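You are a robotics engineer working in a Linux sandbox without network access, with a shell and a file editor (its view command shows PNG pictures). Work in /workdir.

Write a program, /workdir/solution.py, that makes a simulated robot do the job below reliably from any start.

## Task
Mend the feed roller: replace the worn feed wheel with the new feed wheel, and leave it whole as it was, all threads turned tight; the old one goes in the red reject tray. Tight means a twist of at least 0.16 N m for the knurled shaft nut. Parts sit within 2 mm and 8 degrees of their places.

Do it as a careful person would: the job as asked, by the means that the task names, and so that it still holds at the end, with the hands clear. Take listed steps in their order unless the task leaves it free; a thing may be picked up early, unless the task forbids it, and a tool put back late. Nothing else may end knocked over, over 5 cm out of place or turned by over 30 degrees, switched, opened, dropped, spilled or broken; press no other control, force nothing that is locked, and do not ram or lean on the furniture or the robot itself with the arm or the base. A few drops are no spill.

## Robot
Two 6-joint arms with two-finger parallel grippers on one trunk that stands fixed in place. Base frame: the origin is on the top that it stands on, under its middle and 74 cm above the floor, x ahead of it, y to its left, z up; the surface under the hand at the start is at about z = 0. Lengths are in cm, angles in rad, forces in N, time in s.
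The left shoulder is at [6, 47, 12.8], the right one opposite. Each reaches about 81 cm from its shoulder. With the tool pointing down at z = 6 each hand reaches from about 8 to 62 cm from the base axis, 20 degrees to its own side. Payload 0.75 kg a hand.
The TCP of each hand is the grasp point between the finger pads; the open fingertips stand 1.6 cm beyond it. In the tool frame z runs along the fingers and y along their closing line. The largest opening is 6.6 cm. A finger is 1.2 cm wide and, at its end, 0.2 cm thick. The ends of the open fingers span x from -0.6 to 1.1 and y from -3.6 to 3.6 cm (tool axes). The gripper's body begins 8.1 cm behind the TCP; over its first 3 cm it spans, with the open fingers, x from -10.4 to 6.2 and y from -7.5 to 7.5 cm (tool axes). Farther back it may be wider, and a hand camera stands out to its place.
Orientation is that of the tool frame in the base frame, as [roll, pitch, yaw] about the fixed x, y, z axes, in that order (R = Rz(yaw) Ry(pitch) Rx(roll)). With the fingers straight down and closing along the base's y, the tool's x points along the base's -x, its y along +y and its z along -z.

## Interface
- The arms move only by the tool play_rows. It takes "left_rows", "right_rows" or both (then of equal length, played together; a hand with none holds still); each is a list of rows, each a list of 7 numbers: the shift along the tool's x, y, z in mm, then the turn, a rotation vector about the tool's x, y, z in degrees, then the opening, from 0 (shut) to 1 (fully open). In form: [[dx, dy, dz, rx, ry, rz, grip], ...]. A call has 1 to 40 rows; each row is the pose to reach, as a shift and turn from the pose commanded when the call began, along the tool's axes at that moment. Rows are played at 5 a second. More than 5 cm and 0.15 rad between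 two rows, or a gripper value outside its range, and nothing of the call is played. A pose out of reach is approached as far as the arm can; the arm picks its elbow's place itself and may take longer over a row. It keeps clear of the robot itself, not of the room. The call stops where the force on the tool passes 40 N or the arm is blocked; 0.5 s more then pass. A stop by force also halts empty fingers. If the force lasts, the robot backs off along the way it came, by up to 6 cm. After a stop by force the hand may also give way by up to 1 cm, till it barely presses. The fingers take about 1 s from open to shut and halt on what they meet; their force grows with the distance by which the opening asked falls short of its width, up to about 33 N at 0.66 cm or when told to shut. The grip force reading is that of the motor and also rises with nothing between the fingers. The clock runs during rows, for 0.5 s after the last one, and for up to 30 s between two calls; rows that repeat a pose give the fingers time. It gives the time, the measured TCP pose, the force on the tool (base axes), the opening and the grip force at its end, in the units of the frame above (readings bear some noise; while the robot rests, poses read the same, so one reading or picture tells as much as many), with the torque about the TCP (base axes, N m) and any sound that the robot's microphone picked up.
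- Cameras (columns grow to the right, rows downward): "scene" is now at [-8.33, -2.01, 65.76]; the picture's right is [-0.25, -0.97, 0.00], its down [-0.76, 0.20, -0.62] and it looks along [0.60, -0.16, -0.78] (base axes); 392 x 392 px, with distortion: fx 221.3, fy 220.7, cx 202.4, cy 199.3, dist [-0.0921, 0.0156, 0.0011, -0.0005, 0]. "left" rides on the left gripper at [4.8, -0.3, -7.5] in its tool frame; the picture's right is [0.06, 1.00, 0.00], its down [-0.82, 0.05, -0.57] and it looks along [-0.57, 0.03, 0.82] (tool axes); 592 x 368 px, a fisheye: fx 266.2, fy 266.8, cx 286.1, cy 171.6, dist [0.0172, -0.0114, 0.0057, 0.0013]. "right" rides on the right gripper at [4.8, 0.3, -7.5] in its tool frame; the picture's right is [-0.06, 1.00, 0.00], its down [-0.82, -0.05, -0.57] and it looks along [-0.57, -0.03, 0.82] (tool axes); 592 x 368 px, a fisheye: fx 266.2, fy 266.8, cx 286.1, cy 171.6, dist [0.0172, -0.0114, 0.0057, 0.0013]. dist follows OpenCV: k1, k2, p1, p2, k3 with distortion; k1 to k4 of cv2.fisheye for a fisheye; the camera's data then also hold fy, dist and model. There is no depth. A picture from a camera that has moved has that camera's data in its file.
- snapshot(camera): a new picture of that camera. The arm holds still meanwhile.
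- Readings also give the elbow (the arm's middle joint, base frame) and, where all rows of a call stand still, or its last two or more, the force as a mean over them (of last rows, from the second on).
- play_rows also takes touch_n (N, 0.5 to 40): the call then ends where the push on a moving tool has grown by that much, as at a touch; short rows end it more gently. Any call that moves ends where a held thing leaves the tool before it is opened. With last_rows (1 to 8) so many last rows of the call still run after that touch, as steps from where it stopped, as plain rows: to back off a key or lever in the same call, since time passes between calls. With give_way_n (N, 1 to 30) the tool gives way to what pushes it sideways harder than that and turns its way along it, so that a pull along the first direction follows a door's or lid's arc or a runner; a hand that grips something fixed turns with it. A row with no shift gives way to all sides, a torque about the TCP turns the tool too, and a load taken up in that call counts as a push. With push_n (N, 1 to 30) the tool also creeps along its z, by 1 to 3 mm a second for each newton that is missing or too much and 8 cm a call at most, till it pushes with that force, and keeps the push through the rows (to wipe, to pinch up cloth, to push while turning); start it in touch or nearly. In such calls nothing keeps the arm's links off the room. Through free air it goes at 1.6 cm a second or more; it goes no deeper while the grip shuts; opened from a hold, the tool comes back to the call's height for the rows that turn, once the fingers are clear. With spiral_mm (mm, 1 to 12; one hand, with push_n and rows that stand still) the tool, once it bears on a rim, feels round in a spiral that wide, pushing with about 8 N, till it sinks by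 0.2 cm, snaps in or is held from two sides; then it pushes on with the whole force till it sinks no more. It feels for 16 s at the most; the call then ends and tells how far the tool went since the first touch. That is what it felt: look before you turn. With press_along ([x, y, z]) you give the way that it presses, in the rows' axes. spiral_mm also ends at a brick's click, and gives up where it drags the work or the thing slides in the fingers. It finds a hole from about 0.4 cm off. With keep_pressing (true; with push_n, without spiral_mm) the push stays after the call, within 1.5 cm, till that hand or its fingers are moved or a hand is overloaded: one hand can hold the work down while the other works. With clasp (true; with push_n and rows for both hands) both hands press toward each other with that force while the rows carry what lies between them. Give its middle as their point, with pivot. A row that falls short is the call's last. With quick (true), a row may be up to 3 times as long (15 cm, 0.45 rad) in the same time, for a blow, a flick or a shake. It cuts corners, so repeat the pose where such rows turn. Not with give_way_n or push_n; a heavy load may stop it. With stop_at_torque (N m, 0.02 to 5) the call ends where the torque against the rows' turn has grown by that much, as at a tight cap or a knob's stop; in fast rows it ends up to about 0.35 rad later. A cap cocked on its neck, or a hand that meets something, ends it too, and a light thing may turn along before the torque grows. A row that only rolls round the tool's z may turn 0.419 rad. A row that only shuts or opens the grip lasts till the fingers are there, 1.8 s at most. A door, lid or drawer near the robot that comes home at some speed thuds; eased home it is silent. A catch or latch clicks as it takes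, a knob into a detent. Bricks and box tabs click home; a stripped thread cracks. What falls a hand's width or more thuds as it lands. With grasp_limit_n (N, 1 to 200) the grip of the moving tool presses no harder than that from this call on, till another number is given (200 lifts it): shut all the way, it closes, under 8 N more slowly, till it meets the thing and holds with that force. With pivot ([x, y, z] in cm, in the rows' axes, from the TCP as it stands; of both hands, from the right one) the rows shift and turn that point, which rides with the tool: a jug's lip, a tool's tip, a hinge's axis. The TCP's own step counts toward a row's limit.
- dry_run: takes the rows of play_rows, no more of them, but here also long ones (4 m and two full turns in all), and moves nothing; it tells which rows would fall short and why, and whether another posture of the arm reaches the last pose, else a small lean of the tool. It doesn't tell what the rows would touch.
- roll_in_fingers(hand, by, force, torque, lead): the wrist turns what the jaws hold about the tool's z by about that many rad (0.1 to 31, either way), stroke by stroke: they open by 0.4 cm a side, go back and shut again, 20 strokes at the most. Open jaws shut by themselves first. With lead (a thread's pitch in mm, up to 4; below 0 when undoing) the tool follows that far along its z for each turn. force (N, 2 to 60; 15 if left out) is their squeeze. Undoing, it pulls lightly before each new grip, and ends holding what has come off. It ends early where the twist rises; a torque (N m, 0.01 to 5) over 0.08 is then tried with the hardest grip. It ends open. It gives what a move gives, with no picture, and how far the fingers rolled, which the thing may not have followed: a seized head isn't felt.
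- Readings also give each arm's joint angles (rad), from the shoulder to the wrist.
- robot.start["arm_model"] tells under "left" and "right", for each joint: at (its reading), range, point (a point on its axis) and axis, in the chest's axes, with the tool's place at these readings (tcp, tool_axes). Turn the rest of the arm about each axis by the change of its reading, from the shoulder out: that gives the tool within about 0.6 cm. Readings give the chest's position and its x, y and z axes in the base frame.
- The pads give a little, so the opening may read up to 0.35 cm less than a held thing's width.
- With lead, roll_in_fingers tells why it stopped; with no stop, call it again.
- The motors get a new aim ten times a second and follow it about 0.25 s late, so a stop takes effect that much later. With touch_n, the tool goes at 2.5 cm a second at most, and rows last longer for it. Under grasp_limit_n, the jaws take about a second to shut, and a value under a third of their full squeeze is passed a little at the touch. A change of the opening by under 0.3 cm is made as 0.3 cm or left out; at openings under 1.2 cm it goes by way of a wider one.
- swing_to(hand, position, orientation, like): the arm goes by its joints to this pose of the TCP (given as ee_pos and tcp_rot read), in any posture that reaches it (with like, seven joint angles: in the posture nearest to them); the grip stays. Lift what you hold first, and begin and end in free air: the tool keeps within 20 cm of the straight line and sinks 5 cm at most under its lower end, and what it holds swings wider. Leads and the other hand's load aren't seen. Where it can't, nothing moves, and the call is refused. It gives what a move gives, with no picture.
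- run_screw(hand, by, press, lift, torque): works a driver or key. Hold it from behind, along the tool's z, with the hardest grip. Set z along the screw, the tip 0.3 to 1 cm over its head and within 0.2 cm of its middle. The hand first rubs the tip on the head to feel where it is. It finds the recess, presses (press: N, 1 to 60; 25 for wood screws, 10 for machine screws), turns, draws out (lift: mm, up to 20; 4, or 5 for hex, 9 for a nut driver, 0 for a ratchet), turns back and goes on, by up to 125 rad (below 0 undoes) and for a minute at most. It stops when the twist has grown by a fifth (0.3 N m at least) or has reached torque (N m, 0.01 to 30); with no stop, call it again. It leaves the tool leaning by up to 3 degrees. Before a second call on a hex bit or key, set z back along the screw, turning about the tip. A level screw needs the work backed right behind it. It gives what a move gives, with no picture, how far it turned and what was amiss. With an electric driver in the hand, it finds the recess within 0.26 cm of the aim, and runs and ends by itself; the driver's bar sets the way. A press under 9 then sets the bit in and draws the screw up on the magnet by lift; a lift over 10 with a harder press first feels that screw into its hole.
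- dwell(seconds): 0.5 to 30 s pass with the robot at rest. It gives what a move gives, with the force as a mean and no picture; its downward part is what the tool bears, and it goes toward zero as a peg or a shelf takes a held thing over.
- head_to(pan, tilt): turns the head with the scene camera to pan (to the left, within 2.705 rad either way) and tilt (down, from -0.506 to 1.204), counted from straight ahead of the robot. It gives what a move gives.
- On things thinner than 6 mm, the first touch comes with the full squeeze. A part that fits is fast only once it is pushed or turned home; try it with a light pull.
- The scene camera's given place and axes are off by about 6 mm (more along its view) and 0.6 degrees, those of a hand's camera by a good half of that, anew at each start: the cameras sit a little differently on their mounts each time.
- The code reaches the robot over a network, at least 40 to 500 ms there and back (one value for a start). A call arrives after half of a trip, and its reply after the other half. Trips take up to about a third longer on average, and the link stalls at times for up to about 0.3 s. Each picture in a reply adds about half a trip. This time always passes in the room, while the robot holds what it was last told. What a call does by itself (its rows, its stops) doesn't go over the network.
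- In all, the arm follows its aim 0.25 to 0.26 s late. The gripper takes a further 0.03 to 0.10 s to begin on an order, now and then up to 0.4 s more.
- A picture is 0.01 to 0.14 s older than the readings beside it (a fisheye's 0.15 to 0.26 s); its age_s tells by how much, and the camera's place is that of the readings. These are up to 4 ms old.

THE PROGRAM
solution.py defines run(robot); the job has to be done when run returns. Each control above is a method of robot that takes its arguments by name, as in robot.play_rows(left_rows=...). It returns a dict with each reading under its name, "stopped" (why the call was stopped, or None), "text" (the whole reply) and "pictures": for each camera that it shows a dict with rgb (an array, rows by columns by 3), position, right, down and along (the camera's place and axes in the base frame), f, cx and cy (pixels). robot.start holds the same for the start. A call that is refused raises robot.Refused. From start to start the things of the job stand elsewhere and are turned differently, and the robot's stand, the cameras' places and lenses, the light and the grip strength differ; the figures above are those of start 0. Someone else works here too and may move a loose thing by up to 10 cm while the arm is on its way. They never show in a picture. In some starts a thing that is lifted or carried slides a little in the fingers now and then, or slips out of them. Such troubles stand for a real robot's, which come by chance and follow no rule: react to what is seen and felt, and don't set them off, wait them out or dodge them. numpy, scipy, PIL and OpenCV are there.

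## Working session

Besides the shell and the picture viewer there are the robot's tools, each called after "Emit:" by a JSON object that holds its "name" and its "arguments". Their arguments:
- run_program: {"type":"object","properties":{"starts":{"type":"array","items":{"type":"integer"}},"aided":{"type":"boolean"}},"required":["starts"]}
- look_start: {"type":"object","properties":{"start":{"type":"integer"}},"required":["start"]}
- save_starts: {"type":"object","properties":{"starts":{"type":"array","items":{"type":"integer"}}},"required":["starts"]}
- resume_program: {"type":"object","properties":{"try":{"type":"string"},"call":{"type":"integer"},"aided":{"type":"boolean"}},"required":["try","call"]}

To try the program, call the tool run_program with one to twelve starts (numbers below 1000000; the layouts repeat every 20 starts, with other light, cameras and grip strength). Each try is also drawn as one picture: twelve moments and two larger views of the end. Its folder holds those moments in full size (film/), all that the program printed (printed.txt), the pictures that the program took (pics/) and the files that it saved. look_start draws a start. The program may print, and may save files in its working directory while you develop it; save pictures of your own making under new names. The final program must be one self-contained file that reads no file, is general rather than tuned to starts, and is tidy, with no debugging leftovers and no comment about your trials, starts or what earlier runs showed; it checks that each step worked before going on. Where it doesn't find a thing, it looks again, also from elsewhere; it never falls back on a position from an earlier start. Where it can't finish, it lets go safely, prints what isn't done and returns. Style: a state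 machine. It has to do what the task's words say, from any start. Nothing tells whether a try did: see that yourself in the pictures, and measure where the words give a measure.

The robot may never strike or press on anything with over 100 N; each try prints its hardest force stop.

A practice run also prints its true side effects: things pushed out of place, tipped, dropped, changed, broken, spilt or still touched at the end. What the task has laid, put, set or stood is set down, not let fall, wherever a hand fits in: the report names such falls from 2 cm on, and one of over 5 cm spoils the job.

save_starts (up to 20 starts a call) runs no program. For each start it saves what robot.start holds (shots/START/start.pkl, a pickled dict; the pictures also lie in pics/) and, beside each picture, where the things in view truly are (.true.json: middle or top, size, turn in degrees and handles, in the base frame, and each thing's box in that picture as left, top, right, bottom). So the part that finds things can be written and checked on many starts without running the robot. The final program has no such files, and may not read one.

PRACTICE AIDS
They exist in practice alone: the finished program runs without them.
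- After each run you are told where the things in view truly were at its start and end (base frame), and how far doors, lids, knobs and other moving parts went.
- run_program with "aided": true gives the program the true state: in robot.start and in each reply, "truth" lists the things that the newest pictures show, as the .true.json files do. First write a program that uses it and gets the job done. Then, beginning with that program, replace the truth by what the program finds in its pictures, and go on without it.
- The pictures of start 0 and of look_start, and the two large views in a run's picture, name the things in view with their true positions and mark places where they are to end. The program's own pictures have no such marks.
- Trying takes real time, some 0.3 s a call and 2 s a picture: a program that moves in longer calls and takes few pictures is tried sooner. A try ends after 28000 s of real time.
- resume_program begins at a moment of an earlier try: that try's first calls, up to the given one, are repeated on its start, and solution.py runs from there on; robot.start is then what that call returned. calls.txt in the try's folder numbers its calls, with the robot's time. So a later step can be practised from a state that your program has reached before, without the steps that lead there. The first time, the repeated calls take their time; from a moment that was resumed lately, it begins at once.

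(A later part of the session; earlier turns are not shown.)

```bash
cd /workdir && cat src/c_things.py
```

```text
# ---------------------------------------------------------------- the things of the job


@dataclass
class Zone:
    """A ring at some height of a thing that shows a paint, or that does not."""
    paint: str
    height: float
    inner: np.ndarray
    outer: np.ndarray
    wanted: bool = True


@dataclass(eq=False)
class Kind:
    """A sort of thing, modelled about its middle."""
    name: str
    solids: list
    zones: list
    width: float = 0.0          # across the place where it is gripped
    tips: float = 0.0           # height of the gripping fingertips above its foot
    key: np.ndarray = None      # the bore, where that has to line up with the shaft
    period: float = rad(60)     # the steps in which it may be turned on the shaft
    repeat: float = 0.0         # the turn from one of its teeth to the next
    round: bool = True
    ground: str = "ground"      # the paint of what it may stand on
    gone: float = 0.6           # the share of that paint in its place that shows it to be gone

    @property
    def half(self):
        return max(solid.top for solid in self.solids)

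    @property
    def radius(self):
        return max(solid.outline.max() for solid in self.solids)

    def height_at(self, tilt):
        """How high its middle is above what it stands on, when it is tilted."""
        return self.solids[0].outline.max() * math.sin(tilt) + self.half * abs(math.cos(tilt))

    @property
    def core(self):
        """A ring of points within its body."""
        body = self.solids[0]
        return circuit(0.82 * body.outline, (body.bottom + body.top) / 2)[::10]

    def absence(self, picture, seen):
        """How much bare ground a picture shows where it would be at a pose in the camera's frame."""
        return picture.paint_at(self.ground, apply(seen, self.core))

    def likeness(self, picture, seen):
        """How well the colours agree with such a pose."""
        zone, side = self.zones[0], np.sign(inv(seen)[2, 3])
        face = circuit((zone.inner + zone.outer) / 2, side * zone.height)[::15]
        paint = max(picture.paint_at(zone.paint, apply(seen, points)) for points in (face, self.core))
        return min(1.0, 1.5 * paint) * (1 - self.absence(picture, seen))**2


def ring(paint, height, inner, outer, wanted=True):
    return Zone(paint, height, disc(inner), disc(outer), wanted)


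def toothed(count, root, tip, first):
    flank = np.clip((1 - abs(wrap(ANGLES - first, 2 * math.pi / count)) * count / math.pi) / 0.84, 0, 1)
    return root + (tip - root) * flank**2.1


HEXAGON = polygon([0.89] * 6, rad(30))
DOUBLE_D = np.minimum(disc(0.81), polygon([9, 0.6, 9, 0.6]))
HUB = Solid(disc(1.71), -1.2, 1.2, "any", counts=(40, 0))

WHEEL = Kind("feed wheel", [Solid(disc(2.495), -1.12, 1.12, "orange", disc(1.71), 0.12, (64, 0)), HUB],
             [ring("orange", 1.2, 1.85, 2.3), ring("grey", 1.2, 1.15, 1.6), ring("orange", 0, 3.4, 4, False)],
             width=5.0, tips=0.75, key=HEXAGON)
WORN_WHEEL = Kind("worn feed wheel", [Solid(disc(2.45), -1.13, 1.13, "brown", disc(1.71), counts=(0, 0)), HUB],
                  [ring("brown", 1.2, 1.85, 2.25), ring("grey", 1.2, 1.15, 1.6)], width=4.9, tips=0.9)
SPACER = Kind("spacer", [Solid(disc(1.5), -0.8, 0.8, "dark", disc(1.06), 0.08, (48, 16))],
              [ring("black", 0.8, 1.1, 1.45), ring("black", 0, 2.1, 2.6, False), ring("grey", 0.8, 0.7, 1.0, False)],
              width=3.0, tips=0.45)
BEARING = Kind("bearing", [Solid(disc(1.75), -0.55, 0.55, "any", disc(1.5), counts=(0, 0)),
                           Solid(disc(1.5), -0.55, 0.55, "dark", disc(1.04), counts=(48, 36)),
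                           Solid(disc(1.04), -0.55, 0.55, "any", disc(0.78), counts=(0, 0))],
               [ring("black", 0.55, 1.12, 1.42), ring("black", 0.55, 1.6, 2.2, False),
                ring("wood", 0.55, 0.8, 1.7, False), ring("black", 0.55, 0.75, 0.95, False)],
               width=3.5, tips=0.2)
SPROCKET = Kind("sprocket", [Solid(toothed(14, 2.33, 2.76, rad(2.2)), -0.8, -0.35, "dark", DOUBLE_D, counts=(150, 0)),
                             Solid(disc(1.5), -0.35, 0.8, "dark", DOUBLE_D, counts=(0, 0))],
                [ring("black", 0, 1.1, 2.1), ring("black", -0.6, 3.1, 3.6, False)],
                width=3.0, tips=0.75, key=DOUBLE_D, period=math.pi, repeat=2 * math.pi / 14)
NUT = Kind("nut", [Solid(disc(1.5), -0.7, 0.7, "any", disc(0.51), 0.075, (48, 16))],
           [ring("gold", 0.7, 0.7, 1.3), ring("gold", 0, 2.1, 2.6, False)], width=3.0, tips=0.4, period=0.0)

# A fall may leave a part upside down, which matters for these two. The sprocket is then gripped by its teeth.
UPTURNED_SPROCKET = Kind("upturned sprocket",
                         [Solid(toothed(14, 2.33, 2.76, 0), 0.35, 0.8, "dark", DOUBLE_D, counts=(150, 0)),
                          Solid(disc(1.5), -0.8, 0.35, "dark", DOUBLE_D, counts=(0, 0))],
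                         SPROCKET.zones, width=5.55, tips=0.4, repeat=SPROCKET.repeat)
UPTURNED_NUT = replace(NUT, name="upturned nut")
RIGHTED = {UPTURNED_SPROCKET: SPROCKET, UPTURNED_NUT: NUT}


def best_way_up(kind, hold):
    """A part's pose in the tool's frame; where its faces are alike, the one nearer the hand counts as its top."""
    alike = kind not in (*RIGHTED, *RIGHTED.values())
    return hold @ DOWN if alike and hold[2, 2] > 0 else hold


TRAY_SIDES = polygon([5.0, 6.5, 5.0, 6.5])
TRAY_WALLS = Solid(TRAY_SIDES, -1.5, 1.5, "red", TRAY_SIDES - 0.6, counts=(0, 0))
TRAY_FLOOR = 0.4
TRAY = Kind("reject tray", [Solid(TRAY_SIDES, -1.5, 1.5, "red", counts=(80, 0))],
            [Zone("red", 1.5, disc(0), TRAY_SIDES - 0.5), Zone("red", 0, TRAY_SIDES + 1.5, TRAY_SIDES + 3, False)],
            round=False, ground="wood", gone=0.25)

# The roller, about the foot of its shaft: the fixed pieces, and the parts with the heights of their middles.
BASE = [Solid(polygon([3.95, 4.45, 3.95, 4.45]), 0, 1.2, "blue", rounding=0.2, counts=(64, 0)),
        Solid(polygon([1.175, 6.665, 1.175, 6.665]), 0, 0.83, "blue", rounding=0.05, counts=(80, 0))]
SHAFT = [Solid(disc(2.3), 1.2, 3.3, "blue", counts=(0, 0)),
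         Solid(disc(1.75), 3.3, 4.4, "grey", counts=(0, 0)),
         Solid(disc(0.9), 4.4, 14.7, "grey", counts=(0, 0)),
         Solid(disc(0.72), 14.7, 17.45, "grey", counts=(0, 0)),
         Solid(disc(0.4), 17.45, 18.4, "grey", counts=(0, 0))]
STACK = [(WHEEL, 5.6), (SPACER, 7.6), (WHEEL, 9.6), (SPACER, 11.6), (WHEEL, 13.6), (BEARING, 15.4),
         (SPROCKET, 16.8), (NUT, 18.3)]
ROLLER_ZONES = [ring("blue", 1.2, 2.8, 3.8), ring("wood", 9.6, 0, 1.8, False), ring("black", 16.4, 0, 2.4)]
SHAFT_TOP = 18.4
STEPS = (SHAFT_TOP, 17.45, 15.85, 14.75)    # the tops of the shaft's thread, flats, round and hexagon
PITCH = 0.15
FLAT = rad(6)       # the greatest tilt of a thing that counts as lying flat


def only(paints, solids):
    """The edges of these solids that bound one of these paints."""
    def edges(eye):
        points, normals, found = visible_edges(solids, eye)
        keep = np.isin(found, paints)
        return points[keep], normals[keep], found[keep]
    return edges


def fit_thing(picture, kind, guess, spread, reaches=(8, 5, 3, 2, 2), others=()):
    """Fits a thing near a guessed pose in the camera's frame; the other solids are given in its own."""
    turns = np.linspace(-0.5, 0.5, 5)[1:] * kind.repeat if kind.repeat else [0.0]
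    spread = (*spread, 0.2 if kind.repeat or not kind.round else 0.01)
    fits = [fit_edges(picture, lambda eye: visible_edges(kind.solids, eye, others),
                      guess @ upright(0, 0, 0, turn), spread, reaches) for turn in turns]
    return replace(max(fits, key=lambda fit: fit.count), kind=kind)


def best_of(picture, fits):
    """The best of some fits of things, or None if none of them convinces."""
    fits = [fit for fit in fits if fit.support > 0.45 and fit.count >= 14 and (fit.kind.round or fit.share > 0.5)
            and fit.kind.likeness(picture, fit.pose) > 0.3]
    return max(fits, key=lambda fit: fit.count * fit.support, default=None)


def keyed(picture, kind, seen):
    """A pose in the camera's frame, turned about its axis to the way the bore is seen to lie."""
    if kind.key is None:
        return seen
    turns = np.arange(0, kind.period - 1e-6, kind.repeat or rad(1))
    rim, tangents = trace(kind.key, 60)
    strength = []
    for turn in turns:
        frame = seen @ upright(0, 0, kind.half, turn)
        pixels = picture.project(apply(frame, rim))
        along = unit(picture.project(apply(frame, rim + 0.01 * tangents)) - pixels)
        strength.append(np.tanh(picture.edge_strength("any", pixels, along[:, ::-1] * (1, -1), np.zeros(1))).mean())
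    if kind.repeat:
        turn = turns[np.argmax(strength)]
    else:
        peak = np.maximum(np.array(strength) - np.percentile(strength, 70), 0) ** 2
        turn = np.angle((peak * np.exp(2j * math.pi * turns / kind.period)).sum()) * kind.period / (2 * math.pi)
    return seen @ upright(0, 0, 0, wrap(turn, kind.period))


def fit_near(picture, kind, guess):
    """Fits a thing near a guessed pose in the base frame; one that lies flat is kept so."""
    seen = inv(picture.camera) @ guess
    flat = (0.6, 0.6, 0.004 * norm(seen[:3, 3]) + 0.05, 0.008, 0.008)
    spread = flat if tilt_of(guess) < FLAT else (0.4, 0.4, 0.4, 0.1, 0.1)
    return fit_thing(picture, kind, seen, spread, (10, 7, 4, 3, 2, 2))


def fit_tilted(picture, kind, point, floor, tilt):
    """Fits a part that leans by about a tilt, or stands on its edge, where the picture shows a point."""
    middle, on_edge, fits = picture.on_ray(point, floor + kind.height_at(tilt)), tilt > rad(80), []
    spread = (0.8, 0.1, 0.8, 0.015, 0.3) if on_edge else (0.8, 0.8, 0.8, 0.3, 0.3)
    for toward in np.radians(np.arange(0, 180, 22.5) if on_edge else np.arange(0, 360, 45)):
        guess = inv(picture.camera) @ upright(*middle, toward) @ pose(turn=(tilt, 0, 0))
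        fit = fit_thing(picture, kind, guess, spread, (12, 8, 5, 3, 2))
        place = picture.camera @ fit.pose
        if fit.support > 0.6 and -0.6 < place[2, 3] - floor - kind.height_at(tilt_of(place)) < 1.8:
            fits.append(fit)
    return fits


# ---------------------------------------------------------------- the bench

CELL = 0.25
CORNER = np.array([0.0, -70.0])
GRID = CORNER + CELL * np.stack(np.meshgrid(np.arange(300), np.arange(380), indexing="ij"), -1)


def bench_pixels(picture, height, every=1):
    """Where the picture shows the bench's cells, taken at a height."""
    cells = GRID[::every, ::every]
    return picture.project(apply(inv(picture.camera), np.dstack([cells, np.full(cells.shape[:2], height)])))


def spot(picture, zones, height, yaws=(0.0,), least=0.2, most=4):
    """The likeliest poses of a thing whose middle is at this height, best first."""
    scores = np.ones((len(yaws), *GRID.shape[:2]), np.float32)
    for zone in zones:
        pixels = bench_pixels(picture, height + zone.height)
        seen = np.float32(picture.shows(pixels))
        shown = sample(picture.maps[zone.paint], pixels)
        shown = (shown if zone.wanted else 1 - shown) * seen
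        span = CELL * np.arange(-int(zone.outer.max() / CELL), int(zone.outer.max() / CELL) + 1)
        radius, direction = np.hypot(span[:, None], span), np.arctan2(span, span[:, None])
        for score, yaw in zip(scores, yaws):
            index = np.rint(wrap(direction - yaw) * 360 / math.pi).astype(int)
            kernel = np.float32((radius >= zone.inner[index]) & (radius <= zone.outer[index]))
            kernel /= kernel.sum()
            covered = cv2.filter2D(seen, -1, kernel, borderType=cv2.BORDER_CONSTANT)
            matched = cv2.filter2D(shown, -1, kernel, borderType=cv2.BORDER_CONSTANT)
            score *= matched / np.maximum(covered, 0.6 if zone.wanted else 0.3)
    best, places = scores.max(0), []
    while len(places) < most and best.max() > least:
        cell = np.unravel_index(best.argmax(), best.shape)
        places.append(upright(*GRID[cell], height, yaws[scores[:, cell[0], cell[1]].argmax()]))
        best[norm(GRID - GRID[cell], axis=-1) < 3] = 0
    return places


def spot_flat(picture, kind):
    return spot(picture, kind.zones, kind.half, (0.0,) if kind.round else np.radians(np.arange(0, 180, 15)))


def spot_lumps(picture, kind):
    """Places where something no bigger than a part lies on the bench, the roller's base or the tray."""
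    zones = [ring("ground", 0, 0, 0.8 * kind.radius, False), ring("ground", 0, kind.radius + 1, kind.radius + 2)]
    return spot(picture, zones, kind.half, least=0.3, most=3)


class Bench:
    """How high things may stand on the bench: a place is known free where wood was seen behind it."""
    LEVELS = (24, 20, 16, 13, 10, 8, 6, 4.5, 3, 1.5, 0)
    UNSEEN = 28.0
    WALL = 100.0
    MARGINS = (0.0, 0.5, 1.0, 1.5, 2.0)

    def __init__(self):
        self.cells = GRID[::2, ::2]
        self.heights = np.full(self.cells.shape[:2], self.UNSEEN, np.float32)

    def carve(self, picture):
        bare = cv2.erode(cv2.medianBlur(picture.maps["wood"], 5), np.ones((3, 3)))
        for level in self.LEVELS:
            if level < picture.camera[2, 3] - 6:
                pixels = bench_pixels(picture, level, 2)
                free = picture.shows(pixels) & (sample(bare, pixels) > 0.6)
                self.heights[free] = np.minimum(self.heights[free], level)

    def block(self, place):
        self.heights[encloses(place, disc(4), self.cells)] = 4

    def showing(self, things, gone=()):
        """A copy on which known things take the place of what was seen about them; those gone leave none."""
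        other = copy.deepcopy(self)
        for place, solids in (*things, *gone):
            other.heights[encloses(place, np.max([solid.outline for solid in solids], 0) + 1, self.cells)] = 0
        for place, solids in things:
            for solid in solids:
                covered = encloses(place, solid.outline, self.cells) & ~encloses(place, solid.bore, self.cells)
                other.heights[covered] = np.maximum(other.heights[covered], place[2, 3] + solid.top)
        return other

    def open_about(self, place, radius):
        """Whether the bench is low for the most part round a thing of this radius."""
        return np.mean(self.walled()[self.cells_under(apply(place, circuit(disc(radius + 2), 0)))] < 3.5) > 0.55

    def cells_under(self, points):
        cells = np.rint((points[:, :2] - CORNER) / (2 * CELL)).astype(int)
        return tuple(np.clip(cells, 0, np.array(self.heights.shape) - 1).T)

    def walled(self):
        """The heights, with walls all round as much of the bench top as has been seen."""
        outline = cv2.convexHull(1 + np.argwhere(self.heights[1:-1, 1:-1].T < self.UNSEEN).astype(np.int32))
        return np.where(cv2.fillConvexPoly(np.zeros_like(self.heights), outline, 1), self.heights, self.WALL)

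    def gauge(self):
        """A function that tells how far points stay clear, up to the widest margin."""
        heights = self.walled()
        grown = np.array([cv2.dilate(heights, cv2.getStructuringElement(cv2.MORPH_ELLIPSE, (2 * k + 1,) * 2))
                          for k in range(len(self.MARGINS))])
        grown = np.where(grown > 0, grown + np.minimum(self.MARGINS, 1.0)[:, None, None], -1)

        def room(points):
            row, column = self.cells_under(points)
            touching = (points[:, 2] < grown[:, row, column]).sum(1)
            if touching[0]:
                return -math.inf
            return 0.5 * (touching[1:] == 0).sum() - 0.4 * math.tanh(touching.sum() / 200)
        return room
```

```bash
cd /workdir && cat src/d_arm.py
```

```text
# ---------------------------------------------------------------- the arm and its hand

DOWN = np.diag([-1.0, 1.0, -1.0, 1.0])
TIP = 1.6               # the fingertips' end along the tool's z
PAD = 0.2               # where the pads hold a part best, along the tool's x
FULL_OPENING = 6.6
APPROACH = 6.5          # how far over its goal on the bench the hand stops for a look
CRUISE = 23.5           # the TCP's height at which a held part passes over the shaft
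HIGH = 32.0             # and that at which it passes over everything
MOUNT = pose((4.785, 0.31, -7.42), (-0.4695, -0.4975, 1.5755))

# A finger's straight edges as its camera sees them, from the pad's plane: two ends and the outer side.
FINGER_EDGES = np.array([[(-0.13, 0, TIP), (-1.5, 0.38, -2), (0, -1, 0)],
                         [(-0.13, 0, TIP), (0.82, 0, TIP), (0, -1, 0)],
                         [(0.82, 0.27, TIP), (1.35, 1.36, -1), (1, 0, 1)]])


def hand_pose(point, yaw, lean=0.0):
    """The tool's pose with the TCP at a point, the camera behind it and the fingers leaning ahead."""
    return upright(*point, yaw) @ pose(turn=(0, -lean, 0)) @ DOWN


def grasp_pose(kind, place, yaw, lean=0.0):
    """The tool's pose with the pads on either side of a part, and the fingertips clear of what it stands on."""
    spare = kind.height_at(tilt_of(place)) - kind.tips - 0.6 * abs(math.sin(lean))
    return hand_pose(place[:3, 3], yaw, lean) @ pose((-PAD, 0, min(spare, 0.8) / math.cos(lean) - TIP))


def finger_edges(width):
    points, tangents, sides = [], [], []
    for mirror in np.array([(1, 1, 1), (1, -1, 1)]):
        for (first, last, side), shares in zip(FINGER_EDGES, ((0.08, 1, 12), (0.2, 0.8, 5), (0.08, 1, 10))):
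            for share in np.linspace(*shares):
                points.append((first + share * (last - first) + (0, width / 2, 0)) * mirror)
                tangents.append((last - first) * mirror)
                sides.append(side * mirror)
    points = np.array(points)

    def edges(eye):
        normals = unit(np.cross(tangents, points - eye))
        return points, normals * np.sign((normals * sides).sum(1))[:, None], np.full(len(points), "dark")
    return edges


def hide_fingers(picture, mount, width):
    inner, outer = FINGER_EDGES[0], FINGER_EDGES[2]
    line = np.vstack([inner[0] + np.linspace(2.4, 0, 12)[:, None] * (inner[1] - inner[0]),
                      outer[0] + np.linspace(0, 1.6, 8)[:, None] * (outer[1] - outer[0]),
                      [(2.6, 3.5, -3.6), (2.6, 6.5, -3.6), (-3, 9, -7)]]) + (0, width / 2, 0)
    mask = np.zeros(picture.hidden.shape, np.uint8)
    for mirror in (1, -1):
        cv2.fillPoly(mask, [np.int32(picture.project(apply(inv(mount), line * (1, mirror, 1))))], 1)
    picture.hidden = np.float32(cv2.dilate(mask, np.ones((7, 7))))


def hand_points(width):
    """Points over the undersides of the fingers, the camera and the gripper's body, in the tool's frame."""
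    def sheet(x0, x1, y0, y1, z):
        x, y = np.meshgrid(np.linspace(x0, x1, int(x1 - x0) + 2), np.linspace(y0, y1, int(y1 - y0) + 2))
        points = np.stack([x.ravel(), y.ravel(), np.full(x.size, z)], 1)
        return np.vstack([points, points * (1, -1, 1)])
    half = width / 2
    return np.vstack([sheet(-0.6, 1.1, half, half + 0.5, TIP), sheet(-1, 1.3, half, half + 1.2, 0.2),
                      sheet(-1.8, 2, half, half + 2.5, -1.5), sheet(-2.8, 2.8, half, half + 4.2, -3.8),
                      sheet(3.5, 7, 0, 2.5, -6), sheet(-10.4, 6.2, 0, 7.5, -8.1), sheet(-4, 6.2, 0, 4, -15)])


class Kinematics:
    """The right arm's six moving joints."""
    MOVING = [0, 1, 3, 4, 5, 6]

    def __init__(self, start):
        model = start["arm_model"]["right"]
        chest = pose(start["chest position"], Rotation.from_matrix(np.transpose(start["chest axes"])).as_rotvec())
        self.home = np.array(model["at"])[self.MOVING]
        self.limits = np.array(model["range"])[self.MOVING]
        self.limits[0, 0], self.limits[1, 0] = -0.75, -0.62       # the arm stays out in front of its shoulder
        self.limits[3], self.limits[4, 0] = (-1.3, 1.3), 0.35     # a wrist that is nearly straight may flip
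        self.points = apply(chest, model["point"])[self.MOVING]
        self.axes = unit(np.array(model["axis"]) @ chest[:3, :3].T)[self.MOVING]
        self.tool = chest @ pose(model["tcp"], Rotation.from_matrix(np.transpose(model["tool_axes"])).as_rotvec())
        self.shoulder = self.points[1]
        self.span = norm(self.points[2] - self.points[1]) + norm(self.points[4] - self.points[2])
        self.wrist = apply(inv(self.tool), self.points[4])

    def chain(self, joints):
        """The tool's pose, and each joint's place and axis."""
        frame, points, axes = np.eye(4), [], []
        for point, axis, angle in zip(self.points, self.axes, joints - self.home):
            points.append(apply(frame, point))
            axes.append(frame[:3, :3] @ axis)
            turn = pose(turn=axis * angle)
            turn[:3, 3] = point - turn[:3, :3] @ point
            frame = frame @ turn
        return frame @ self.tool, np.array(points), np.array(axes)

    def forward(self, joints):
        return self.chain(joints)[0]

    def inverse(self, target, joints):
        joints = np.array(joints, float)
        for _ in range(25):
            tool, points, axes = self.chain(joints)
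            error = (step_between(tool, target).reshape(2, 3) @ tool[:3, :3].T).ravel()
            change = np.linalg.solve(np.vstack([np.cross(axes, tool[:3, 3] - points).T, axes.T]), error)
            joints += change * min(1.0, 0.4 / max(abs(change).max(), 1e-9))
            if abs(change).max() < 1e-5:
                break
        return joints

    def bearing(self, point):
        """The direction from the shoulder to a point."""
        return math.atan2(point[1] - self.shoulder[1], point[0] - self.shoulder[0])

    def heading(self, tool):
        """The tool's yaw, counted within the half turns either side of the arm that the wrist allows."""
        ahead = self.bearing(apply(tool, self.wrist))
        return ahead + wrap(yaw_of(tool @ DOWN) - ahead)

    def reach(self, tool):
        """The joint angles for a pose, or None where it is not well within reach."""
        stretch = apply(tool, self.wrist) - self.shoulder
        if norm(stretch) > self.span - 0.9 or norm(stretch[:2]) < 16:
            return None
        ahead = self.bearing(apply(tool, self.wrist))
        joints = self.inverse(tool, [ahead, 0, 1.3, 0, 1.8, ahead - self.heading(tool)])
        within = (joints > self.limits[:, 0] + 0.07) & (joints < self.limits[:, 1] - 0.07)
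        return joints if within.all() and np.allclose(self.forward(joints), tool, atol=0.01) else None

    def above(self, tool, by):
        """A pose that much higher than another, drawn toward the shoulder as far as reach demands."""
        raised, inward = shifted(tool, by * UP), unit((self.shoulder - tool[:3, 3]) * (1, 1, 0))
        drawn = (shifted(raised, distance * inward) for distance in range(25))
        return next((other for other in drawn if self.reach(other) is not None), raised)

    def overhead(self, tool):
        """The pose from where the hand may go across: high, and hanging straight down from where the wrist was."""
        hanging = hand_pose((*apply(tool, self.wrist)[:2], tool[2, 3]), yaw_of(tool @ DOWN))
        return self.above(hanging, max(0.0, CRUISE - tool[2, 3]))

    def between(self, first, last, stride, turn):
        """Poses along the straight way between two, turning the way round that the wrist can."""
        yaws = [self.heading(end) for end in (first, last)]
        leans = [Rotation.from_matrix((upright(0, 0, 0, -yaw) @ end @ DOWN)[:3, :3]).as_rotvec()
                 for yaw, end in zip(yaws, (first, last))]
        ends = np.array([np.r_[end[:3, 3], yaw, lean] for end, yaw, lean in zip((first, last), yaws, leans)])
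        change = ends[1] - ends[0]
        count = math.ceil(max(norm(change[:3]) / stride, norm(change[3:]) / turn, 1))
        return [upright(*at[:4]) @ pose(turn=at[4:]) @ DOWN for at in np.linspace(*ends, count + 1)[1:]]

    def sweep(self, tool, width):
        """Points under the hand and the forearm at a pose and on the way down to it; None if it is out of reach."""
        joints = self.reach(tool)
        if joints is None:
            return None
        near = self.above(tool, np.clip(CRUISE - tool[2, 3], 0, APPROACH))
        way = [near, *self.between(near, self.overhead(near), 5, 0.25)]
        if any(self.reach(other) is None for other in way):
            return None
        elbow, wrist = self.chain(joints)[1][[2, 4]]
        side = unit(np.cross(elbow - wrist, UP))
        forearm = [wrist + share * (elbow - wrist) + across * side - 3.2 * UP
                   for share in np.linspace(0, 0.6, 16) for across in np.linspace(-3, 3, 7)]
        return np.vstack([forearm] + [apply(other, hand_points(width)) for other in (tool, *way)])


class Arm:
    """Moves the right hand to true poses: it makes up for the joints' zero errors, sag and friction."""

    def __init__(self, robot):
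        self.robot = robot
        self.kinematics = Kinematics(robot.start)
        self.zeros = np.zeros(6)
        self.mount = MOUNT
        self.bench_colour = None
        self.read(robot.start)
        self.opening = min(1.0, self.width / FULL_OPENING)
        self.rebase()

    def read(self, reply):
        self.reply = reply
        self.width = reply["right_width"]
        measured = pose(reply["right_ee_pos"], Rotation.from_euler("xyz", reply["right_tcp_rot"]).as_rotvec())
        self.joints = self.kinematics.inverse(measured, np.array(reply["right_joint angles"])[Kinematics.MOVING])

    def lead(self, joints, ways):
        """How far a command has to lead the joints to move them these ways (-1 to 1; 0 holds them)."""
        lever = norm((self.kinematics.chain(joints)[1][4] - self.kinematics.shoulder)[:2])
        sag = np.array([0, 4 - 0.57 * lever, -7, 0, 0, 0])
        friction = np.array([3.2, 7.6 + 0.28 * lever, 6.4, 3, 3.4, 3.3])
        return 1e-3 * (sag + ways * friction)

    def rebase(self):
        """Starts afresh from the measured joints. After a stop the robot commands a pose near them."""
        self.goal, self.ways, self.anchored = self.joints, np.zeros(6), False
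        self.command = self.joints + 0.6 * self.lead(self.joints, self.ways)

    def anchor(self):
        """Makes the commanded pose known again, by a swing to where the hand is. It needs free air."""
        if self.anchored:
            return
        command, like = self.goal + self.lead(self.goal, self.ways), np.zeros(7)
        tool, like[Kinematics.MOVING] = self.kinematics.forward(command), command
        try:
            self.anchored = self.call("swing_to", hand="right", position=tool[:3, 3].tolist(), like=like.tolist(),
                                      orientation=Rotation.from_matrix(tool[:3, :3]).as_euler("xyz").tolist())
        except self.robot.Refused:
            return
        self.command = command if self.anchored else self.command

    def call(self, name, **arguments):
        """Returns whether the call ran to its end."""
        self.read(getattr(self.robot, name)(**arguments))
        if self.reply["stopped"]:
            self.rebase()
        return not self.reply["stopped"]

    def tool_at(self, joints):
        return self.kinematics.forward(joints + self.zeros)

    def joints_for(self, tool, near):
        return self.kinematics.inverse(tool, near + self.zeros) - self.zeros

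    @property
    def tool(self):
        return self.tool_at(self.joints)

    @property
    def aim(self):
        return self.tool_at(self.goal)

    def twist(self):
        """The torque with which the hand is turning something clockwise, from two readings."""
        first = self.reply["right_moment"][2]
        self.call("dwell", seconds=0.5)
        return (first + self.reply["right_moment"][2]) / 2

    def play(self, commands, width=None, **options):
        """Plays rows of joint angles."""
        self.opening = self.opening if width is None else min(1.0, width / FULL_OPENING)
        for first in range(0, len(commands), 40):
            origin, batch = self.kinematics.forward(self.command), commands[first:first + 40]
            steps = [step_between(origin, self.kinematics.forward(joints)) for joints in batch]
            rows = [np.r_[10 * step[:3], np.degrees(step[3:]), self.opening].tolist() for step in steps]
            self.command = batch[-1].copy()
            if not self.call("play_rows", right_rows=rows, **options):
                return False
        return True

    def move(self, *poses, stride=2.5, turn=0.11, **options):
        """Goes through poses, `stride` a row, and tells whether it got there. Each joint's command leads it by
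        what its friction takes."""
        commands, reached = [self.command], self.joints
        for target in poses:
            for tool in self.kinematics.between(self.aim, target, stride, turn):
                self.goal = self.joints_for(tool, self.goal)
                self.ways, reached = np.clip(self.ways + (self.goal - reached) / 0.0012, -1, 1), self.goal
                command = self.goal + self.lead(self.goal, self.ways)
                step = step_between(self.kinematics.forward(commands[-1]), self.kinematics.forward(command))
                pieces = math.ceil(max(norm(step[:3]) / 4.5, norm(step[3:]) / 0.135, 1))
                commands += list(np.linspace(commands[-1], command, pieces + 1)[1:])
        done = self.play(commands[1:], **options)
        if abs(self.goal - self.joints).max() > 0.5 or norm((self.aim - self.tool)[:3, 3]) > 4:
            self.rebase()
            return False
        return done

    def settle(self, tolerance=0.1, tries=5):
        """Brings the free hand onto its goal: it nudges the joints that are astray and holds the others."""
        for _ in range(tries):
            error = step_between(self.tool, self.aim)
            if norm(error[:2]) < tolerance and abs(error[2]) < 1.5 * tolerance and norm(error[3:]) < 0.012:
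                return
            short = self.goal - self.joints
            astray = abs(short) > tolerance * np.array([0.012, 0.025, 0.025, 0.025, 0.025, 0.05])
            self.ways = np.sign(short) * astray
            aim = np.where(astray, self.goal, self.joints)
            if not self.play([aim + self.lead(aim, share * self.ways) for share in (0.7, 1.0)]):
                return

    def grip(self, width, force=200.0):
        self.opening = min(1.0, width / FULL_OPENING)
        return self.call("play_rows", right_rows=[[0, 0, 0, 0, 0, 0, self.opening]] * 2, grasp_limit_n=force)

    def roll(self, angle, rate=0.35, **options):
        """Turns the last joint alone, clockwise as seen from above for a positive angle."""
        count = math.ceil(abs(angle) / rate)
        turn = np.array([0, 0, 0, 0, 0, angle])
        self.goal = self.goal + turn
        return self.play([self.command + turn * (i + 1) / count for i in range(count)], **options)

    def rest(self):
        for _ in range(6):
            before = self.joints
            self.call("dwell", seconds=0.5)
            if abs(self.joints - before).max() < 0.003:
                return

    def picture_from(self, shot):
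        picture = Picture(shot, self.bench_colour)
        axes = Rotation.from_matrix(np.transpose([shot["right"], shot["down"], shot["along"]]))
        picture.joints = self.kinematics.inverse(pose(shot["position"], axes.as_rotvec()) @ inv(MOUNT), self.joints)
        picture.width = self.width
        self.bench_colour = picture.bench
        return self.placed(picture)

    def placed(self, picture):
        """Gives a picture the poses of tool and camera, as they are known by now."""
        picture.tool = self.tool_at(picture.joints)
        picture.camera = picture.tool @ self.mount
        hide_fingers(picture, self.mount, picture.width)
        return picture

    def look(self):
        self.rest()
        return self.picture_from(self.robot.snapshot(camera="right")["pictures"]["right"])


class Calibration:
    """Finds the joints' zero errors, the camera's mount and the roller's place from sightings of
    the roller and of the fingers."""
    SPREAD = np.array([0.01, 0.015, 0.015, 0.04, 0.04, 0.04, 0.3, 0.3, 0.4, 0.006, 0.006, 0.006, 3, 3, 0.3])

    def __init__(self, arm):
        self.arm = arm
        self.values = np.zeros(15)
        self.origin = np.eye(4)
        self.sightings = []

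    def roller_at(self, values):
        return self.origin @ upright(values[12], values[13], 0, values[14])

    @property
    def roller(self):
        return self.roller_at(self.values)

    def add(self, fit, joints=None):
        """Takes in a fit of the roller seen at these joint angles, or without them one of the fingers."""
        floor = (0.03, 0.03, 0.03, 0.0012, 0.0012, 0.001) if joints is not None else (0.06,) * 3 + (0.004,) * 3
        covariance = inv(fit.information + 1e-3 * np.eye(6)) + np.diag(np.square(floor))
        self.sightings.append((joints, fit.pose, np.linalg.cholesky(inv(covariance)).T))
        self.values = least_squares(self.misfit, self.values, x_scale=self.SPREAD).x
        self.arm.zeros, self.arm.mount = self.values[:6], moved(MOUNT, self.values[6:12])

    def misfit(self, values):
        to_camera, errors = inv(moved(MOUNT, values[6:12])), [values / self.SPREAD]
        for joints, seen, weight in self.sightings:
            thing = np.eye(4)
            if joints is not None:
                thing = inv(self.arm.kinematics.forward(joints + values[:6])) @ self.roller_at(values)
            error = weight @ step_between(seen, to_camera @ thing)
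            errors.append(error / (1 + error @ error / 20) ** 0.25)
        return np.concatenate(errors)
```

```bash
cd /workdir && cat src/e_scene.py
```

```text
# ---------------------------------------------------------------- what is known of the workplace


class Setback(Exception):
    """A step did not work."""


class Where(Enum):
    SEATED = auto()     # in its place on the shaft
    HANGING = auto()    # on the shaft, but not home
    HAND = auto()
    BENCH = auto()      # flat on the bench
    ASTRAY = auto()     # leaning, on its edge, upside down or on something else
    TRAY = auto()
    LOST = auto()       # to be looked for, first where it was last


@dataclass(eq=False)
class Thing:
    kind: Kind
    where: Where
    seat: float = None          # the height of its middle on the shaft
    place: np.ndarray = None

    def __str__(self):
        return "the " + self.kind.name

    @property
    def lying(self):
        return self.where in (Where.BENCH, Where.ASTRAY, Where.TRAY)

    @property
    def looks(self):
        """The kinds that a picture may show it to be."""
        either_way = (SPROCKET, UPTURNED_SPROCKET)
        return either_way if self.kind in either_way else (self.kind,)

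    def gone_in(self, picture):
        return self.kind.absence(picture, inv(picture.camera) @ self.place) > self.kind.gone


class Scene:
    """Keeps track of the roller, its parts, the tray and the free bench, from the hand's pictures."""

    def __init__(self, arm):
        self.arm = arm
        self.calibration = Calibration(arm)
        self.bench = Bench()
        self.stack = [Thing(kind, Where.SEATED, seat) for kind, seat in STACK]
        self.worn = Thing(WORN_WHEEL, Where.LOST)
        self.tray = Thing(TRAY, Where.LOST)
        self.things = [self.tray, self.worn, *self.stack]
        self.tight = True

    @property
    def roller(self):
        return self.calibration.roller

    def on_shaft(self, height):
        return self.roller @ upright(0, 0, height)

    def column(self):
        """The shaft's solids and those of the parts that are seated on it."""
        return SHAFT + [solid.raised(part.seat) for part in self.things if part.where is Where.SEATED
                        for solid in part.kind.solids]

    def lying_parts(self, apart_from=None):
        return [(part.place, part.kind.solids) for part in self.things
                if part.lying and part not in (self.tray, apart_from)]

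    def in_tray(self, place):
        return self.tray.lying and encloses(self.tray.place, TRAY_WALLS.bore, place[:3, 3])

    def floor_under(self, place):
        floors = [solid.top for solid in BASE if encloses(self.roller, solid.outline, place[:3, 3])]
        return TRAY_FLOOR if self.in_tray(place) else max(floors, default=0.0)

    # ------------------------------------------------------------ the roller

    def sight_fingers(self, picture):
        """Fits the open fingers in a picture and takes the fit into the calibration."""
        bare = copy.copy(picture)
        bare.hidden = 0 * picture.hidden
        fit = fit_edges(bare, finger_edges(picture.width), inv(self.arm.mount),
                        (0.35, 0.35, 0.45, 0.006, 0.006, 0.006), (24, 20, 14, 8, 5, 3, 2))
        if fit.support > 0.75:
            self.calibration.add(fit)

    def find_roller(self, pictures):
        """Begins the calibration with the picture that shows the roller best, and tells whether one does."""
        self.calibration = calibration = Calibration(self.arm)
        for picture in pictures:
            self.sight_fingers(picture)
        edges = only(("blue", "orange"), BASE + self.column())
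        fits = [(fit_edges(picture, edges, inv(picture.camera) @ place @ upright(0, 0, 0, yaw),
                           (1.5, 1.5, 1.5, 0.05, 0.05, 0.2), (14, 10, 6, 4, 2, 2)), picture)
                for picture in map(self.arm.placed, pictures)
                for place in spot(picture, ROLLER_ZONES, 0, least=0.1, most=2)
                for yaw in np.radians(np.arange(-90, 90, 30))]
        fits = [(fit, picture) for fit, picture in fits if fit.support > 0.4 and fit.count > 35]
        if fits:
            fit, picture = max(fits, key=lambda entry: entry[0].count * entry[0].support)
            found = picture.camera @ fit.pose
            calibration.origin = upright(*found[:2, 3], 0, yaw_of(found))
            calibration.add(fit, picture.joints)
        return bool(fits)

    def sight_roller(self, picture, reaches=(4, 3, 2)):
        """Fits the roller in a picture and takes the fit into the calibration."""
        guess, solids = inv(picture.camera) @ self.roller, BASE + self.column()
        spread = np.array([1, 1, 1, 0.03, 0.03, 0.04]) * reaches[0] / 16
        fit = fit_edges(picture, only(("blue", "orange"), solids), guess, spread, reaches)
        fit = fit_edges(picture, only(("blue", "orange", "any"), solids), guess, spread, (2, 2), fit.pose)
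        seen = fit.support > 0.4 and fit.count > 30
        if seen:
            self.calibration.add(fit, picture.joints)
        return seen

    def find_worn(self, pictures):
        """Finds the wheel whose tread has lost its colour; the new wheel then takes its place in the stack."""
        def orange(picture, seat):
            towards = unit((picture.camera - self.roller)[:3, 3] * (1, 1, 0))
            tread = circuit(disc(2.45), seat - 0.2)
            points = self.roller[:3, 3] + tread[tread @ towards > 2]
            return picture.paint_at("orange", apply(inv(picture.camera), points))
        shown = {wheel: np.mean([orange(self.arm.placed(picture), wheel.seat) for picture in pictures])
                 for wheel in self.stack if wheel.kind is WHEEL}
        spare = min(shown, key=shown.get)
        if shown[spare] > 0.5 * np.median(list(shown.values())):
            raise Setback("no wheel on the roller looks worn")
        spare.where, self.worn.where, self.worn.seat = Where.LOST, Where.SEATED, spare.seat
        for part in self.things:
            if part.where is Where.SEATED:
                part.place = self.on_shaft(part.seat)

    def find_on_shaft(self, picture, part):
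        """Looks for a part at its seat and on the steps of the shaft, and tells whether it is there."""
        kind = part.kind
        self.sight_roller(picture)
        self.arm.placed(picture)
        fits = [fit_thing(picture, kind, inv(picture.camera) @ self.on_shaft(height), (0.1, 0.1, 0.3, 0.03, 0.03),
                          others=[solid.raised(-height) for solid in SHAFT])
                for height in [part.seat] + [level + kind.half for level in STEPS if level > part.seat]]
        found = best_of(picture, fits)
        if found is None:
            return False
        height = (picture.camera @ found.pose)[2, 3]
        home = abs(height - part.seat) < 0.35 and (self.tight or kind is not NUT)
        part.place = self.on_shaft(part.seat if home else height)
        part.where = Where.SEATED if home else Where.HANGING
        return True

    # ------------------------------------------------------------ the loose things

    def take_in(self, picture):
        """Maps the bench that a picture shows, and notes which things are no longer where they lay."""
        self.bench.carve(picture)
        for thing in self.things:
            if thing.lying and thing.gone_in(picture):
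                thing.where = Where.LOST

    def without_others(self, picture, thing):
        return picture.hiding([(self.roller, self.column()), *self.lying_parts(thing)])

    def leads(self, picture, thing):
        """The places on the bench and within reach where a picture may show a thing, the likeliest first."""
        picture, kind, bench = self.without_others(picture, thing), thing.kind, self.surroundings()
        places = spot_flat(picture, kind)
        if kind.round:
            places = [place for place in places + spot_lumps(picture, kind) if bench.open_about(place, kind.radius)]
        return [place for place in places if 9 < norm((place[:3, 3] - self.arm.kinematics.shoulder)[:2]) < 76]

    def guess(self, pictures, thing):
        """Notes where some pictures show a thing best, as the place to look for it."""
        fits = [(fit_near(picture, thing.kind, lead), picture) for picture in pictures
                for lead in spot_flat(self.without_others(picture, thing), thing.kind)]
        if fits:
            fit, picture = max(fits, key=lambda entry: entry[0].count * entry[0].support)
            thing.place = picture.camera @ fit.pose

    def recognise(self, picture, thing, near):
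        """Looks for a thing about a place: flat, or else on its edge or leaning. Tells whether it is there."""
        kind = thing.kind
        leads = [(lead, self.floor_under(lead)) for lead in self.leads(picture, thing)
                 if apart(lead, near) < kind.radius + 3]
        picture = self.without_others(picture, thing)
        guesses = [upright(*picture.on_ray(lead[:3, 3], floor + kind.half), yaw_of(lead)) for lead, floor in leads]
        found = best_of(picture, [fit_near(picture, look, guess) for guess in guesses for look in thing.looks])
        for tilts in ([90], [25, 55]):
            if kind.round and (found is None or found.support < 0.68):
                fits = [fit for lead, floor in leads[:3] for look in thing.looks for tilt in tilts
                        for fit in fit_tilted(picture, look, lead[:3, 3], floor, rad(tilt))]
                found = best_of(picture, fits) or found
        return self.note(picture, thing, found)

    def confirm(self, picture, part):
        """Measures a part where it is thought to lie, and tells whether it is there."""
        picture = self.without_others(picture, part)
        return self.note(picture, part, best_of(picture, [fit_near(picture, look, part.place) for look in part.looks]))

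    def note(self, picture, thing, fit):
        if fit is None:
            thing.where = Where.LOST
            return False
        place = picture.camera @ fit.pose
        if fit.kind is NUT and place[:3, 2] @ thing.place[:3, 2] < -0.5:
            place = place @ DOWN    # its faces look alike: on its edge, it faces the way that it was stood
        flat = tilt_of(place) < FLAT
        thing.kind, thing.place = fit.kind, upright(*place[:3, 3], yaw_of(place)) if flat else place
        if thing is self.worn and self.in_tray(place):
            thing.where = Where.TRAY
        elif flat and self.floor_under(place) == 0 and thing.kind not in RIGHTED:
            thing.where = Where.BENCH
        else:
            thing.where = Where.ASTRAY
        return True

    # ------------------------------------------------------------ room for the hand

    def surroundings(self, taken=None):
        """The bench with the known things on it, but for a part that is to be taken."""
        things = [(self.roller, BASE + self.column()), *self.lying_parts(taken)]
        if self.tray.lying:
            things.append((self.tray.place, [TRAY_WALLS]))
        return self.bench.showing(things, [] if taken is None else [(taken.place, taken.kind.solids)])

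    def roomiest(self, options, width, taken=None):
        """Of some poses of the tool, each with its cost, the one with the most room for its cost."""
        gauge, best, score = self.surroundings(taken).gauge(), None, -math.inf
        for cost, tool in sorted(options, key=lambda option: option[0]):
            if Bench.MARGINS[-1] - cost <= score:
                break
            points = self.arm.kinematics.sweep(tool, width)
            if points is not None and gauge(points) - cost > score:
                best, score = tool, gauge(points) - cost
        if best is None:
            raise Setback("the hand has no room")
        return best

    def parking_spots(self):
        """Free spots of the bench with their costs: those near the roller and far from all else cost least."""
        clear = 2 * CELL * ndimage.distance_transform_edt(self.surroundings().heights < 1)[::4, ::4].ravel()
        points = self.bench.cells[::4, ::4].reshape(-1, 2)
        reach = norm(points - self.arm.kinematics.shoulder[:2], axis=1)
        costs = 0.03 * norm(points - self.roller[:2, 3], axis=1) + 0.12 * np.maximum(0, 6.5 - clear)
        return [(costs[i], points[i]) for i in np.argsort(costs) if clear[i] > 4 and 22 < reach[i] < 50][:60]

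    def tray_spots(self):
        return [(0.1 * abs(along), apply(self.tray.place, (0, along, 0))[:2]) for along in (0, -1.5, 1.5)]
```

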